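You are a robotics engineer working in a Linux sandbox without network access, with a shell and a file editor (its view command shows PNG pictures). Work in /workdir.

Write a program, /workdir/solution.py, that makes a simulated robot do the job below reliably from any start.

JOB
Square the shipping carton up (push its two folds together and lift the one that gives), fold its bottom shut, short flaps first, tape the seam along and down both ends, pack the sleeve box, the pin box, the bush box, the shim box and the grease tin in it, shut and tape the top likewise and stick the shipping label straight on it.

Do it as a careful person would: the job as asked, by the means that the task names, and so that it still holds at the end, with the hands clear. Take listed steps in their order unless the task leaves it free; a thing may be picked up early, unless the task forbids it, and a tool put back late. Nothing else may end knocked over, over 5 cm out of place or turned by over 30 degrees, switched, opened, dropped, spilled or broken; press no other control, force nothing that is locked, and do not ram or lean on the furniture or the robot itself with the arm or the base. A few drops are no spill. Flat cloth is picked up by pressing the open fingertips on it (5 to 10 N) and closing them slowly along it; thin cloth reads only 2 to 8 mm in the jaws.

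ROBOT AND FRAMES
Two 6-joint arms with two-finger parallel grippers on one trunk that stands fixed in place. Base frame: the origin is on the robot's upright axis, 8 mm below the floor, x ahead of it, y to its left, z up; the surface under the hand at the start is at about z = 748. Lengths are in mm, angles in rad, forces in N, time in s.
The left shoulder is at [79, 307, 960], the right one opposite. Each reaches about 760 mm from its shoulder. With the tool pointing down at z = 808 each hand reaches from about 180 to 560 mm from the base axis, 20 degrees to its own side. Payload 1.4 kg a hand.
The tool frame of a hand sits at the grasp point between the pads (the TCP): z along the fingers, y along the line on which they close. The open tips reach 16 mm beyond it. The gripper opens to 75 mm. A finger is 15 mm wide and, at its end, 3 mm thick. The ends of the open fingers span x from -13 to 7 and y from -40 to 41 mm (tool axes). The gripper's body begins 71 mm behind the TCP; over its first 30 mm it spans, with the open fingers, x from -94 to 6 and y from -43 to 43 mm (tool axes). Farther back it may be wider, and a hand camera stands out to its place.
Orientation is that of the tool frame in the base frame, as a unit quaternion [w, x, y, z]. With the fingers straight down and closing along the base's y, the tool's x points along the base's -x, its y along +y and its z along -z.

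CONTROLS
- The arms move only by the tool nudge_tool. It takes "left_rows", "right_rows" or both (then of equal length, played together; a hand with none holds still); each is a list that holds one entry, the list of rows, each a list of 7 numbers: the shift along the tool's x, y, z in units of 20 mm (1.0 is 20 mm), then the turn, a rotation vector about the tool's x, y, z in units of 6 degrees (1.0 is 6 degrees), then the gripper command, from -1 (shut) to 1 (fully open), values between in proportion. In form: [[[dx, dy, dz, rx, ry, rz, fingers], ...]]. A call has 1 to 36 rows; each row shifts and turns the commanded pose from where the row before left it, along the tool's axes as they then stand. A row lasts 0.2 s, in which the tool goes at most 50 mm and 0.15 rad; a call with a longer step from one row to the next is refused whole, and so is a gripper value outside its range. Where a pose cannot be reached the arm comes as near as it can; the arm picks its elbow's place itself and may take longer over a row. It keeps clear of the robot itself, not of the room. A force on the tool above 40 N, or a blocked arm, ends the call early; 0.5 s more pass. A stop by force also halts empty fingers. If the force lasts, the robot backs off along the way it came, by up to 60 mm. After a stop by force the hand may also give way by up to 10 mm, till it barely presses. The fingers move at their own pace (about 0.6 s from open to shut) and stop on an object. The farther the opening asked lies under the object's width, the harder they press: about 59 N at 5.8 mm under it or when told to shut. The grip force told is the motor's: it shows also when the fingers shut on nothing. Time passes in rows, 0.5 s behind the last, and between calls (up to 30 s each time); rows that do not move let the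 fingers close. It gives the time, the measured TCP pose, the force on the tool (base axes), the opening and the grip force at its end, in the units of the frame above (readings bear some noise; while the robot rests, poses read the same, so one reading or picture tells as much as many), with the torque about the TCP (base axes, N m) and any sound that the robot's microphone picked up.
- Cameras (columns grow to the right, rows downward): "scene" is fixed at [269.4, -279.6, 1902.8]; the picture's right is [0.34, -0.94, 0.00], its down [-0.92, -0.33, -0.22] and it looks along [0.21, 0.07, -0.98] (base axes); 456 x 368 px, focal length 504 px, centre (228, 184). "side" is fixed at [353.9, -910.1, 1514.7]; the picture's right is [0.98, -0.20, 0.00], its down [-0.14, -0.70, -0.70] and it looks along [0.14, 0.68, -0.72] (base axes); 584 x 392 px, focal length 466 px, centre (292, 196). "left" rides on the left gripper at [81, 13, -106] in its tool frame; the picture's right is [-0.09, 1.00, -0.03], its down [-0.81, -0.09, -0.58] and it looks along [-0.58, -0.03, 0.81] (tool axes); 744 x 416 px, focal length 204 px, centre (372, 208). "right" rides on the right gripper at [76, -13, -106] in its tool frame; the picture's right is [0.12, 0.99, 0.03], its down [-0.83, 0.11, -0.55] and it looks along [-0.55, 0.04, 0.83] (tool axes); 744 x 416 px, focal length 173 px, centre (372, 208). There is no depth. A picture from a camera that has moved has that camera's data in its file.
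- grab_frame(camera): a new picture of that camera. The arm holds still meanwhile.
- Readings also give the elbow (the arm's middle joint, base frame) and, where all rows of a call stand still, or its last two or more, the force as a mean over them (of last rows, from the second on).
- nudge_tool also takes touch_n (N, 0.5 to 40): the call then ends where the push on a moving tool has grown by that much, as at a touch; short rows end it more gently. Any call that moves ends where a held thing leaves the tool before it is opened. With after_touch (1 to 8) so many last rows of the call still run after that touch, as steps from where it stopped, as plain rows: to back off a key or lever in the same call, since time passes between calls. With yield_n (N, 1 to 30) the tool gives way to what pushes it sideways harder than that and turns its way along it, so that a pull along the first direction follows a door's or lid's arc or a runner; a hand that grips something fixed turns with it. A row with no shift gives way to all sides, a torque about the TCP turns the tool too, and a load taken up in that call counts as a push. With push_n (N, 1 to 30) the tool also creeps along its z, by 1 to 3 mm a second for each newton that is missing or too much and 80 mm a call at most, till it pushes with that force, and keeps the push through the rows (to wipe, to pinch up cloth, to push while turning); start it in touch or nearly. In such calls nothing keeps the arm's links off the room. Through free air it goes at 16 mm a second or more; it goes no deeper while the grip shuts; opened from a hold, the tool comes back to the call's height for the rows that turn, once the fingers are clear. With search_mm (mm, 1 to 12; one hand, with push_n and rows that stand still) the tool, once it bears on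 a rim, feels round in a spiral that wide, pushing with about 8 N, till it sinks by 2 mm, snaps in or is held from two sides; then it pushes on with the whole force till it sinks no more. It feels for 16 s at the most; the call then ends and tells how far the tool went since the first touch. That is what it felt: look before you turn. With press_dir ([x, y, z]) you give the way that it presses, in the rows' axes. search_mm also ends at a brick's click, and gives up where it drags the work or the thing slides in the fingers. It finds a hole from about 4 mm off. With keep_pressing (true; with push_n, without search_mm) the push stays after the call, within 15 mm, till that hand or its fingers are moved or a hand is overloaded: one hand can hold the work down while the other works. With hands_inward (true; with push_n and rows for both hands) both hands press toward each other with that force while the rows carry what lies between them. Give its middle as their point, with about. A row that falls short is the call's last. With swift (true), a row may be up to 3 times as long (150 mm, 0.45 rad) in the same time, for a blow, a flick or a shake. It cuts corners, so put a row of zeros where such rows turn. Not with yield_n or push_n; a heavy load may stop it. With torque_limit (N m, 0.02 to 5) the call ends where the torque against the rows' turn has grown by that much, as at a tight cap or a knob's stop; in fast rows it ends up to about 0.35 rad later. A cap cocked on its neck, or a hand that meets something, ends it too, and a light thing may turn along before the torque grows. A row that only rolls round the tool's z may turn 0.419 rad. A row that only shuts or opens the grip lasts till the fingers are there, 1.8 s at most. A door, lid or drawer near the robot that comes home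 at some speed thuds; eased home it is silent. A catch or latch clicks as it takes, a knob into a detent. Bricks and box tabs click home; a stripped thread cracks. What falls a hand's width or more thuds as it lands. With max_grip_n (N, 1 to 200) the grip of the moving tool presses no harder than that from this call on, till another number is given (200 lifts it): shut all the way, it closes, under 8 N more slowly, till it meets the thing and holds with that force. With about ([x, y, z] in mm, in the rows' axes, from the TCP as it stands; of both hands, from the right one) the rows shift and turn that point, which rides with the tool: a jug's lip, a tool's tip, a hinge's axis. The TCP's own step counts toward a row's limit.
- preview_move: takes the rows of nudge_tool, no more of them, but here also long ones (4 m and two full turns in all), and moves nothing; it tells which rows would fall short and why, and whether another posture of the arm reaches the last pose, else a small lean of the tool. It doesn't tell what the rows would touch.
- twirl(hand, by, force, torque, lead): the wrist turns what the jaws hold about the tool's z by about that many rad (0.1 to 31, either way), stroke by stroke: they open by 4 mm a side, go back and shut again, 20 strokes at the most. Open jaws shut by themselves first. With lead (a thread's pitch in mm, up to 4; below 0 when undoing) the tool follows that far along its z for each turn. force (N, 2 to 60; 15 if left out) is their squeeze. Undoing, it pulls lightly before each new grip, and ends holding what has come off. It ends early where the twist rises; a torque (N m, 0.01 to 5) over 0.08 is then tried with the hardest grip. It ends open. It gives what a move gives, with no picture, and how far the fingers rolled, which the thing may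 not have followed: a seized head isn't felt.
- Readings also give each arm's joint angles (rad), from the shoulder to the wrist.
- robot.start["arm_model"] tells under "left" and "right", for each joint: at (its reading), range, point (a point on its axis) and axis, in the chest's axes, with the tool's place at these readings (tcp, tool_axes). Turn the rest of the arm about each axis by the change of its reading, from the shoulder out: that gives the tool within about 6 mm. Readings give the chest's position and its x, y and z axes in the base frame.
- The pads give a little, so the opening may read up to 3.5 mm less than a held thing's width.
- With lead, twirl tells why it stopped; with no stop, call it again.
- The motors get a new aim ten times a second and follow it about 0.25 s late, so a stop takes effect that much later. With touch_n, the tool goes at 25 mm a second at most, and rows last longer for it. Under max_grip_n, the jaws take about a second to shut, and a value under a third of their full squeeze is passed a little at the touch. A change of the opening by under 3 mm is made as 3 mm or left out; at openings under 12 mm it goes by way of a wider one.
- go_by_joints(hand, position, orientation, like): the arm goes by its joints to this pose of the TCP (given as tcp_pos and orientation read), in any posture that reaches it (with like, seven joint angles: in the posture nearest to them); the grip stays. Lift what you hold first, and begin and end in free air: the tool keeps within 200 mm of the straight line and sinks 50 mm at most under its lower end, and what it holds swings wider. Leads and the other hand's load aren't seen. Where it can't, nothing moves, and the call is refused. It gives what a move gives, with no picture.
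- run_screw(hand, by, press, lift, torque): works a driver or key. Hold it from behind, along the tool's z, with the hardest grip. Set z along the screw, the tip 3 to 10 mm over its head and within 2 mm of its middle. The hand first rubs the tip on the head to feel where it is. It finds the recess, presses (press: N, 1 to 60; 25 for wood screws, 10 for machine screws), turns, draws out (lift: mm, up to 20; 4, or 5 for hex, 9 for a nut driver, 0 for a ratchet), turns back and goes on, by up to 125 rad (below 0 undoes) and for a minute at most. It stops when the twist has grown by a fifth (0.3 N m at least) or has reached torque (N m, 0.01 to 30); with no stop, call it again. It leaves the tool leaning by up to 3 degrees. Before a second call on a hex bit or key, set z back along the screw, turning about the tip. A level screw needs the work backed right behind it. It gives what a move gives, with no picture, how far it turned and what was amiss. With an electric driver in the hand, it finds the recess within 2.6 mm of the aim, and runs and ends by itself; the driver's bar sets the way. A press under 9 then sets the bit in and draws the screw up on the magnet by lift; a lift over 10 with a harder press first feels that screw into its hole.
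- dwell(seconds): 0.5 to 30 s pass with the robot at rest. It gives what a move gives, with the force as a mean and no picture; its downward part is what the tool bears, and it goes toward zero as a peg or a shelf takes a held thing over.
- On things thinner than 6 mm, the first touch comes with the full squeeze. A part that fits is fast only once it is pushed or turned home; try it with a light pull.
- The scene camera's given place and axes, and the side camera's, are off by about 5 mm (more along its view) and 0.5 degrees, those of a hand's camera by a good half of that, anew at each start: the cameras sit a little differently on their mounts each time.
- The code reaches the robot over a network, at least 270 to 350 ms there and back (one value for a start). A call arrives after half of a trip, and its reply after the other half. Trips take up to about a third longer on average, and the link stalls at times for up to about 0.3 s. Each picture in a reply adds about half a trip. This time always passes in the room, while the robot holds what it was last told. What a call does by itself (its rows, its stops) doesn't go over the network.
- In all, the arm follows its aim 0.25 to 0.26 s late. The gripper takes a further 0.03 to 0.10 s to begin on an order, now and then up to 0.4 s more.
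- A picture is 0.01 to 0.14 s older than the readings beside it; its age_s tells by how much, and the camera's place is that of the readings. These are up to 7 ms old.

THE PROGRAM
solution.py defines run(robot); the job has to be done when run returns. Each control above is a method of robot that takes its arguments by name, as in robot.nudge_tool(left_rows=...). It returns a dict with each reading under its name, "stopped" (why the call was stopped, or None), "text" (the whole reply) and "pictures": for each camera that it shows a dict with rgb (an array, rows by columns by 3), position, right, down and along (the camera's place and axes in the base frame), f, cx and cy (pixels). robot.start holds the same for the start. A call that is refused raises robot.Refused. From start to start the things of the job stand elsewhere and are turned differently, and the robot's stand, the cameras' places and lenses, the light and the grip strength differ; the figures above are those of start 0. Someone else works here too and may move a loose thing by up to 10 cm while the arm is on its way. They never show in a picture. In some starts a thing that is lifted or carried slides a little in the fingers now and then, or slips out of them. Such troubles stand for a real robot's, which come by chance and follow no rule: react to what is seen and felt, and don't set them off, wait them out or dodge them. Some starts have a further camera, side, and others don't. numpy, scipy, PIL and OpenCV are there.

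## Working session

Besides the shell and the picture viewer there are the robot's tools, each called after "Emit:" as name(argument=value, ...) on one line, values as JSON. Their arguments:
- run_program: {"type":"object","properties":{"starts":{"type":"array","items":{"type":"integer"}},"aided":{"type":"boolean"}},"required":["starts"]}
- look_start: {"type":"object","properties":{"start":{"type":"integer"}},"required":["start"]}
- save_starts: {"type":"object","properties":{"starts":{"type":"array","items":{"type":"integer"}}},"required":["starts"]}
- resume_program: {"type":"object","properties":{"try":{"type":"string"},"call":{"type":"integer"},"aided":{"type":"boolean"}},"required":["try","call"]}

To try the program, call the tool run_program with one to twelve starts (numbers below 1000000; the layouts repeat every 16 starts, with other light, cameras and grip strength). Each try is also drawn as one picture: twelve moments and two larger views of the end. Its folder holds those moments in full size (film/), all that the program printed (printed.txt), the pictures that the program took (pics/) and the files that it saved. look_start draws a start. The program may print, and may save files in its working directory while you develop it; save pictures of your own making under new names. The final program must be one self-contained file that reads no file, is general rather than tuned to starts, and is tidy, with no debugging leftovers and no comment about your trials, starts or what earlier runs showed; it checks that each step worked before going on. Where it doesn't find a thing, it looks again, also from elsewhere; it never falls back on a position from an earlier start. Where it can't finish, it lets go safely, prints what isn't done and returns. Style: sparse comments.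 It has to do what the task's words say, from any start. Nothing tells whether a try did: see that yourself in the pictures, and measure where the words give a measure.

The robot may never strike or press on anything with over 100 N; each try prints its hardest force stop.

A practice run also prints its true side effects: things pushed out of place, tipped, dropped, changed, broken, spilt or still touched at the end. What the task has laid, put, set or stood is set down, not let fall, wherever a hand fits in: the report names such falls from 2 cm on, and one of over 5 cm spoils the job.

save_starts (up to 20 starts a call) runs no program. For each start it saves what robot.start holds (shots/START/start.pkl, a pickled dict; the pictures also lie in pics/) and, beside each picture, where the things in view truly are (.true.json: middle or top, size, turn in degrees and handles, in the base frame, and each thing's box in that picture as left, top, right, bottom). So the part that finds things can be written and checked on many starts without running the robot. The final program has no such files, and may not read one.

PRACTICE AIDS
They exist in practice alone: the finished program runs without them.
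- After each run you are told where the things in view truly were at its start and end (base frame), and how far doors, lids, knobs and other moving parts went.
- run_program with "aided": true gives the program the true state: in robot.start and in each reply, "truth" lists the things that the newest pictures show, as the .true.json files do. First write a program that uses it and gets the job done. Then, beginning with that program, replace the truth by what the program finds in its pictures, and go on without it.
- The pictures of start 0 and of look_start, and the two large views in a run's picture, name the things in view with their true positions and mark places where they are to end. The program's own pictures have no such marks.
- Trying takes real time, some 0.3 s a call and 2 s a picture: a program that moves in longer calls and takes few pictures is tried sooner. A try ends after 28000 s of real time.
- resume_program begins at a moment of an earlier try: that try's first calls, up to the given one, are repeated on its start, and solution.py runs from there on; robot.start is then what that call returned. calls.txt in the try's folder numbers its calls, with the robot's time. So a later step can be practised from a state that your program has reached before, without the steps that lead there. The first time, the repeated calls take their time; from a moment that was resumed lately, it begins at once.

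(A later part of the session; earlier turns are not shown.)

```bash
cd /workdir && ls && wc -l src/*.py exp/common.py
```

```text
__pycache__
build.py
dry.py
exp
film.py
lg
mont.py
pics
runs
shots
solution.py
src
start0
tools
tx
v
  109 src/base.py
  106 src/dbg.py
  348 src/job.py
  180 src/motion.py
  191 src/plan.py
   93 src/things.py
  207 src/vision.py
   79 exp/common.py
 1313 total
```

```bash
cd /workdir && cat src/job.py
```

```text
NO_PUSH = np.zeros(3)


def hand(ahead, tilt=0.0, lean=0.0, roll=0.0):
    """The tool pointing down, rolled, leant to the left and then tilted toward the level direction ahead (degrees)."""
    return frame(EZ, ahead) @ turn(-tilt * DEG * EY) @ turn(lean * DEG * EX) @ turn(math.pi * EY) @ turn(roll * DEG * EZ)


def tip_at(point, R, opening=0, tip=TIP):
    return point - R @ tip, R, opening


def shifted(pose, shift):
    return (pose[0] + shift, *pose[1:])


def level(heading):
    return vec(math.cos(heading * DEG), math.sin(heading * DEG), 0)


def gun_hold(tilt, roll):
    return HANDLE, hand(EX, tilt, 0, roll)


def roller_at(point, pull, lean, hold):
    """The tool's pose for the gun's roller at this point, with the handle leant (degrees) the way of the pull."""
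    down = -math.cos(lean * DEG) * EZ - math.sin(lean * DEG) * pull
    R = frame(np.cross(EZ, pull), down)
    return point + R @ (hold[0] - ROLLER), R @ hold[1], 0


WORK = gun_hold(20, 180)


class Packer(Planner):
    def look(self, arm, target, heading, tilt, distance, leeway=1.0):
        room = Room(self.obstacles())

        def pose(heading, tilt, roll, distance):
            R = hand(level(heading), tilt, 0, roll)
            return target - distance * R[:, 2], R, arm.opening

        middle, spread = vec(heading, tilt, 0, distance), vec(30 * leeway, 20 * leeway, 90, 0.25 * distance)
        style = self.choose(lambda *style: [(room, {arm.side: pose(*style)})], middle - spread, middle + spread, "look")
        self.travel(arm, *pose(*style))
        arm.idle = True
        return self.view(arm.side)

    def watch(self, **doubts):
        views = [self.look(self.right, self.carton.p, 45, 45, 210), self.look(self.left, self.carton.p, -50, 50, 210),
                 self.view("scene")]
        if self.carton.track(self.rig, views, **doubts) < 0.15:
            raise Failure("the carton is not where it should be")

    def drag(self, goal, heading):
        """Slides the flat carton under the open fingertips."""
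        carton, right = self.carton, self.right
        room = Room(self.obstacles())
        yaw = wrap(heading - math.atan2(carton.R[1, 1], carton.R[0, 1]))
        ends = (carton.p, 0), (vec(*goal[:2], carton.p[2]), yaw)

        def poses(heading, tilt):
            return [tip_at(p + 6.3 * EZ, turn(yaw * EZ) @ hand(level(heading), tilt), 75, TIP + 5 * EX) for p, yaw in ends]

        first, last = poses(*self.choose(lambda *style: [(room, {"right": pose}) for pose in poses(*style)],
                                         (-40, 0), (70, 40), "slide the carton"))
        self.travel(right, *shifted(first, 30 * EZ))
        self.go(right, first, at(push=-13 * EZ), speed=40)
        self.go(right, last, speed=60, spin=0.2, rest=1)
        self.go(right, at(push=NO_PUSH), shifted(last, 40 * EZ))
        carton.p, carton.R = ends[1][0], turn(yaw * EZ) @ carton.R
        self.watch(shift=15, opening=0)

    def square(self):
        carton, left, right = self.carton, self.left, self.right
        c, u, v = carton.origin(), carton.R[:, 0], carton.R[:, 1]
        others = self.obstacles(False)
        rooms = {a: Room(others + list(c + panels(a * DEG) @ carton.R.T)) for a in (2, 60, 90, 135)}

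        def pin(along, tilt, lean):
            return tip_at(c + along * u - 124.5 * v + CARD * EZ, hand(v, tilt, lean, 90))

        def scoop(angle, across, lean, heading, roll):
            R = turn(heading * DEG * EZ) @ hand(v, 0, lean, roll)
            radial, radius = math.cos(angle * DEG) * u + math.sin(angle * DEG) * EZ, max(130, 146 - angle / 2)
            point = c + 110 * u + across * v + CARD * EZ + radius * radial - 6 * np.cross(radial, v)
            return tip_at(point, R, 75, TIP - 40.5 * EY)

        def plan(*style):
            yield rooms[2], {"left": pin(*style[:3]), "right": shifted(scoop(1, *style[3:]), 16 * u)}
            for angle in (135, 90, 60):
                yield rooms[angle], {"left": pin(*style[:3]), "right": scoop(angle, *style[3:])}

        style = self.choose(plan, (-20, 30, -25, -36, 34, -30, -20), (30, 40, 15, -20, 50, 20, 20), "square the carton")
        pose = pin(*style[:3])
        self.travel(left, *shifted(pose, 25 * EZ - 10 * v))
        self.go(left, shifted(pose, 3 * EZ - 10 * v), speed=40)
        self.settle(left, within=1)
        self.go(left, shifted(pose, 3 * EZ + 6 * v), speed=20, rest=1)
        self.go(left, shifted(pose, 6 * v), at(push=3 * v - 12 * EZ), speed=20, rest=1)
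        pose = scoop(1, *style[3:])
        self.travel(right, *shifted(pose, 16 * u + 30 * EZ))
        self.go(right, shifted(pose, 16 * u), speed=30)
        self.settle(right, within=1)
        self.go(right, shifted(pose, 14 * u - 3 * EZ), shifted(pose, -7 * u - 3 * EZ), speed=20, rest=1)
        self.go(right, *[scoop(a, *style[3:]) for a in (8, 16, 24)], speed=30)
        self.go(right, *[scoop(a, *style[3:]) for a in range(33, 144, 10)], speed=70, rest=2)
        note(ang("w"))
        self.go(right, *[scoop(a, *style[3:]) for a in range(133, 90, -10)], speed=70)
        note(ang("w"))
        self.go(right, shifted(scoop(90, *style[3:]), 45 * u), speed=25)
        note(ang("w"))
        self.go(left, at(push=NO_PUSH), at(left.aim[0] + 20 * EZ - 25 * v))
        carton.opening = 83 * DEG
        carton.p += c - carton.origin()
        self.watch(opening=0.15)
        note(ang("w"))

    def tip_up(self, arm, goal, yaw):
        """Stands the lying carton on its far end: lifts its upper flap, carries it pinched and eases it over."""
        carton = self.carton
        u, v = carton.seam, carton.ahead
        own = carton.bodies() - carton.p
        flap = int(np.argmax(own.mean(1) @ (EZ - v)))
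        far, near, half = (own @ v).max(), (own @ v).min(), own[..., 2].max()
        heel, tip = far * v - half * EZ, (near + 22) * v + (half - CARD / 2) * EZ
        first, last = carton.p + heel, vec(*goal[:2], self.rig.table) - turn(yaw * EZ) @ (half * v)
        others, stages = self.obstacles(False), {}
        for angle in (0, 8, 16, 25, 32, 37, 42, 47, 52, 55, 65, 74, 82, 90):
            t = np.clip((angle - 32) / 20, 0, 1)
            R = turn(t * yaw * EZ) @ turn(-angle * DEG * u)
            p = first + t * (last - first) - R @ heel + 25 * (25 < angle < 55) * EZ
            stages[angle] = p, R, Room(others + list(p + np.delete(own, flap, axis=0) @ R.T))

        def pose(angle, style, opening, back=0):
            p, R, _ = stages[angle]
            along, heading = style
            askew = turn((angle - np.clip(angle, 25, 65)) * DEG * u)
            return tip_at(p + R @ (tip + along * u - back * v), R @ askew @ hand(v, 90, heading, -90 * SIGN[arm.side]), opening)

        def plan(*style):
            for angle, opening, back in ((0, 40, 35), (90, 40, 30), (65, 0, 0), (52, 0, 0), (32, 0, 0), (25, 0, 0), (0, 40, 0)):
                yield stages[angle][2], {arm.side: pose(angle, style, opening, back)}

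        style = self.choose(plan, (-25, -40), (25, 40), "stand the carton up")
        self.travel(arm, *pose(0, style, 40, 35))
        self.go(arm, pose(0, style, 40), speed=50)
        self.settle(arm)
        self.go(arm, *[pose(a, style, 16) for a in (0, 8, 16, 25)], speed=50, rest=1)
        self.grip(arm, 0)
        note(ang("w"), arm.p - arm.aim[0], arm.gap)
        self.go(arm, at(push=1.7 * EZ), *[pose(a, style, 0) for a in (32, 37, 42, 47, 52)], speed=70, spin=0.3, rest=1)
        self.settle(arm, within=4)
        note(ang("w"), arm.p - arm.aim[0], arm.gap)
        self.go(arm, (*pose(55, style, 0), NO_PUSH), pose(65, style, 0), pose(74, style, 0),
                *[pose(a, style, 16) for a in (82, 90)], speed=45, spin=0.3, rest=1)
        note(ang("w"), arm.p - arm.aim[0], arm.gap)
        self.go(arm, at(opening=40), at(), pose(90, style, 40, 35), speed=60)
        arm.idle = True
        carton.p, carton.R = stages[90][0], stages[90][1] @ carton.R
        self.watch(shift=15, opening=0.1, flaps=0.1)
        note(ang("w", "kbf", "ftf"))

    def shift(self, goal, heading, squeeze=6, over=False):
        """Slides the standing carton between both hands; with over, they then roll it onto its far side."""
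        carton = self.carton
        u, v = carton.seam, carton.ahead
        held = carton.p - over * (28 * v + 8 * EZ)
        own, others = carton.bodies() - held, self.obstacles(False)
        yaw = wrap(heading * DEG - math.atan2(v[1], v[0]))
        stages = []
        for t, angle in [(t, 0) for t in np.linspace(0, 1, 5)] + over * [(1, a) for a in range(15, 91, 15)]:
            R = turn(t * yaw * EZ) @ turn(-angle * DEG * u)
            p = carton.p + t * (vec(*goal, 0) - carton.p) + R @ (held - carton.p) + 0.7 * angle * level(heading)
            p[2] = self.rig.table - (own @ R.T)[..., 2].min() + 15 * (0 < angle < 90)
            stages.append((p, R, Room(others + list(p + own @ R.T)), t, 0.8 * (0 < angle < 90) * EZ))

        def hands(k, style, off=0, force=squeeze):
            p, R, _, t, lift = stages[k]
            pitch, tilt, lean, roll, follow, up = style
            pads = R @ turn(over * 50 * DEG * u) @ hand(u, pitch)
            prop = turn((0.5 + follow * (t - 0.5)) * yaw * EZ) @ hand(v, tilt, lean, -roll)
            p = p + (not over) * up * EZ
            return {"left": (*tip_at(p - (116 + off) * R @ u, pads, 56), lift + force * R @ u),
                    "right": (*tip_at(p + (117 + off) * R @ u, prop), lift - force * R @ u)}

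        def plan(*style):
            for k in range(len(stages) - 1, -1, -2):
                yield stages[k][2], hands(k, style)
            for k in (0, -1):
                yield stages[k][2], hands(k, style, 25, 0)

        style = self.choose(plan, (66 if over else 50, 0, 25, 0, 0, -30), (80, 70, 70, 110, 1, 20), "move the carton")
        for side, arm in self.arms.items():
            self.travel(arm, *hands(0, style, 25)[side][:3])
        self.move(**hands(0, style, 8, 0), speed=50)
        self.settle(*self.arms.values())
        self.both([hands(0, style, 0, force) for force in range(squeeze + 1)], speed=20)
        for k in range(1, len(stages)):
            self.both([hands(k, style)], speed=50, spin=0.3, rest=1)
            note(ang("w"), self.left.p - self.left.aim[0], self.right.p - self.right.aim[0])
        self.both([hands(-1, style, 0, force) for force in range(squeeze, -1, -1)] + [hands(-1, style, 25, 0)], speed=40)
        self.left.idle = self.right.idle = True
        p, R = stages[-1][:2]
        carton.p, carton.R = p + R @ (carton.p - held), R @ carton.R
        self.watch(shift=15)

    def crease(self, toward, goal, force, slope, low, high):
        """Folds two opposite flaps at once, so that the pushes on the carton cancel. The right hand's faces this way."""
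        carton = self.carton
        ahead = carton.ahead
        numbers = [carton.hinge(s * toward)[0] for s in SIGN.values()]
        rest = np.delete(carton.bodies(), [3 * k + 1 + carton.upper for k in numbers], axis=0)
        rooms = Room(self.obstacles()), Room(self.obstacles(False) + list(rest))

        def pose(side, angle, style, off=0, force=0):
            s = SIGN[side]
            tilt, lean, roll = np.reshape(style, (2, 3))[int(s > 0)]
            point = carton.on_flap(s * toward, angle, 57, off + 3 + 19 * math.tan(max(0, slope - angle) * DEG))
            point -= s * carton.seam * 15 * math.tan(lean * DEG) * np.clip((50 - angle) / 30, 0, 1) * abs(toward @ ahead)
            inward = -s * toward * math.cos(max(slope, angle) * DEG) - EZ * math.sin(max(slope, angle) * DEG)
            return *tip_at(point, hand(ahead, tilt, s * lean, -s * roll)), force * inward

        def plan(*style):
            for room, angle, off in ((rooms[1], goal, 0), (rooms[0], 0, 20), (rooms[1], 0.6 * goal, 0), (rooms[1], 30, 0)):
                yield room, {side: pose(side, angle, style, off) for side in SIGN}

        style = self.choose(plan, low, high, "fold the flaps")
        for side, arm in self.arms.items():
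            self.travel(arm, *pose(side, 0, style, 20)[:3])
        self.move(**{side: pose(side, 0, style, 8) for side in SIGN}, speed=40)
        self.settle(*self.arms.values())
        self.move(**{side: pose(side, 0, style) for side in SIGN}, speed=20)
        angles, forces, asked = np.zeros(2), np.full(2, force), 0
        for _ in range(18):
            steps = np.linspace(asked, min(goal, angles.min() + 12 + asked / 6), 5)[1:]
            asked = steps[-1]
            self.move(**{side: [pose(side, a, style, 0, f * min(1, a / 12)) for a in steps]
                         for side, f in zip(SIGN, forces)}, speed=40, rest=1)
            angles = asked + vec(*[(arm.p - arm.aim[0]) @ unit(arm.push) for arm in self.arms.values()])
            forces = np.clip(forces + 0.09 * (asked - angles), 0.4 * force, 2 * force)
            note(round(asked), angles, forces, ang("lbf", "rbf", "fbf", "kbf") if not carton.upper else ang("ltf", "rtf", "ftf", "ktf"))
            if angles.min() > goal - 4:
                break
        self.robot.dwell(seconds=4)
        back = np.linspace(goal, 0.6 * goal - 15, 6)
        self.move(**{side: [pose(side, a, style, 0, f * max(0, 1 - k / 3)) for k, a in enumerate(back)]
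                     + [pose(side, back[-1], style, 25)] for side, f in zip(SIGN, forces)}, speed=50)
        carton.flaps[carton.upper, numbers] = 0.59 * goal * DEG
        self.left.idle = self.right.idle = True

    def take(self, arm, thing, hold, opening):
        p, R = thing.p + thing.R @ hold[0], thing.R @ hold[1]
        self.travel(arm, p + 60 * EZ, R, opening)
        self.go(arm, at(p), speed=60)
        self.settle(arm)
        self.grip(arm, 0)
        arm.burden = thing.weight, (thing.bodies().mean((0, 1)) - p) @ R
        arm.carried = placed(thing.balls, -hold[0] @ hold[1], hold[1].T)
        self.go(arm, at(p + 25 * EZ), speed=50, rest=1)
        note("took", arm.gap)

    def put(self, arm, thing, hold, p, R, opening):
        thing.p, thing.R = p, R
        self.go(arm, at(p + R @ hold[0] + 8 * EZ, R @ hold[1]), speed=60)
        self.settle(arm, within=2.5)
        self.go(arm, at(p + R @ hold[0] - 2 * EZ), speed=20)
        arm.burden, arm.carried = (0.0, np.zeros(3)), np.zeros((0, 4))
        self.go(arm, at(), rest=2)
        self.go(arm, at(opening=opening), rest=3)
        self.go(arm, at(arm.aim[0] + 60 * EZ), speed=80)

    def tape(self):
        """Rolls the gun up the right end, along the seam and down the left end, while the left hand holds the carton."""
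        carton, left, right = self.carton, self.left, self.right
        pull, far, top = -carton.seam, carton.ahead, carton.p + 50 * EZ
        ajar = self.obstacles()
        carton.flaps[carton.upper] = 90 * DEG
        room = Room(self.obstacles())
        right.edge = (ROLLER - HANDLE) @ WORK[1], EZ @ WORK[1]
        error = np.zeros(3)

        def roller(along, up, lean, push=NO_PUSH):
            return *roller_at(top + error + along * pull + up * EZ, pull, lean, WORK), push

        def straddle(up, along, heading, tilt, opening=50):
            return tip_at(top + along * pull + up * EZ, hand(turn(heading * DEG * EZ) @ -pull, tilt), opening, TIP + 5 * EX)

        def steady(up, along, across, heading, tilt, roll):
            R = hand(turn(heading * DEG * EZ) @ -pull, tilt, 0, roll)
            return tip_at(top + along * pull + across * far + up * EZ, R, 0, TIP + 5 * EX)

        def plan(*style):
            for spot in ((128, -60, 55), (128, 0, 55), (95, 14, 45), (190, -60, 25)):
                yield room, {"right": roller(*spot), "left": steady(3, *style[3:])}
            for spot in ((-150, -60, -3), (-45, 14, 10), (-128, 0, -3)):
                yield room, {"right": roller(*spot), "left": straddle(3, *style[:3])}

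        def tell(tag):
            r = right.tip - top
            note(tag, vec(r @ pull, r[2], r @ far), ang(), [l for l in self.last["text"].split("\n") if "heard" in l])

        def roll(along, up, lean, push):
            self.go(right, roller(along, up, lean, push), speed=30, spin=0.2, rest=1)
            tell((along, up))
            miss = top + along * pull + up * EZ - right.tip
            if abs(miss @ unit(push)) > 16:
                raise Failure("the roller has left the carton")
            error[:] += 0.6 * (miss - (miss @ unit(push)) * unit(push))

        style = self.choose(plan, (15, -20, 35, -40, 30, -70, 35, -40), (65, 20, 62, 50, 50, 0, 68, 40), "tape the seam")
        self.travel(left, *straddle(62, *style[:3], 70), blocks=ajar)
        self.settle(left)
        self.go(left, straddle(36, *style[:3], 70), (*straddle(0, *style[:3]), -16 * EZ), speed=25, rest=1)
        self.travel(right, *roller(-150, -60, -3)[:3])
        self.go(right, roller(-132, -60, -3), speed=30)
        self.settle(right)
        self.go(right, roller(-126, -60, -3), at(push=5 * pull), speed=20, rest=2)
        tell("on")
        roll(-126, -10, -3, 5 * pull)
        self.go(right, roller(-126, 0, -3, 4 * pull), roller(-122, 20, 0, 2 * pull), roller(-80, 20, 5), speed=25, rest=1)
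        self.settle(right, within=3)
        tell("over")
        self.go(right, roller(-80, 12, 5), at(push=-6 * EZ), speed=20, rest=1)
        tell("top")
        error += (right.tip - top - error - 10 * EZ) * EZ
        roll(-80, 12, 5, -6 * EZ)
        roll(-45, 12, 10, -6 * EZ)
        self.go(left, at(push=NO_PUSH), shifted(straddle(30, *style[:3]), 20 * pull))
        self.travel(left, *shifted(steady(40, *style[3:]), 40 * far))
        for along, lean in ((0, 22), (50, 38), (88, 52)):
            roll(along, 12, lean, -6 * EZ)
        self.go(left, steady(15, *style[3:]), steady(0, *style[3:]), at(push=-22 * EZ), speed=40)
        for along, force in ((105, 5), (112, 4), (119, 3), (126, 2)):
            self.go(right, roller(along, 12, 55, -force * EZ), speed=20, spin=0.2, rest=1)
            tell(along)
        error *= 0
        self.go(right, roller(134, -12, 55), speed=25, rest=1)
        self.settle(right, within=3)
        tell("off")
        self.go(right, roller(126, -12, 55), speed=25)
        roll(126, -12, 55, -5 * pull)
        roll(126, -40, 55, -5 * pull)
        roll(126, -66, 55, -5 * pull)
        self.go(right, roller(135, -66, 45), roller(170, -60, 20), roller(240, -60, 10), speed=60, spin=0.3, rest=1)
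        tell("cut")
        self.go(left, at(push=NO_PUSH), steady(40, *style[3:]))
        right.edge = FINGER_EDGE
```

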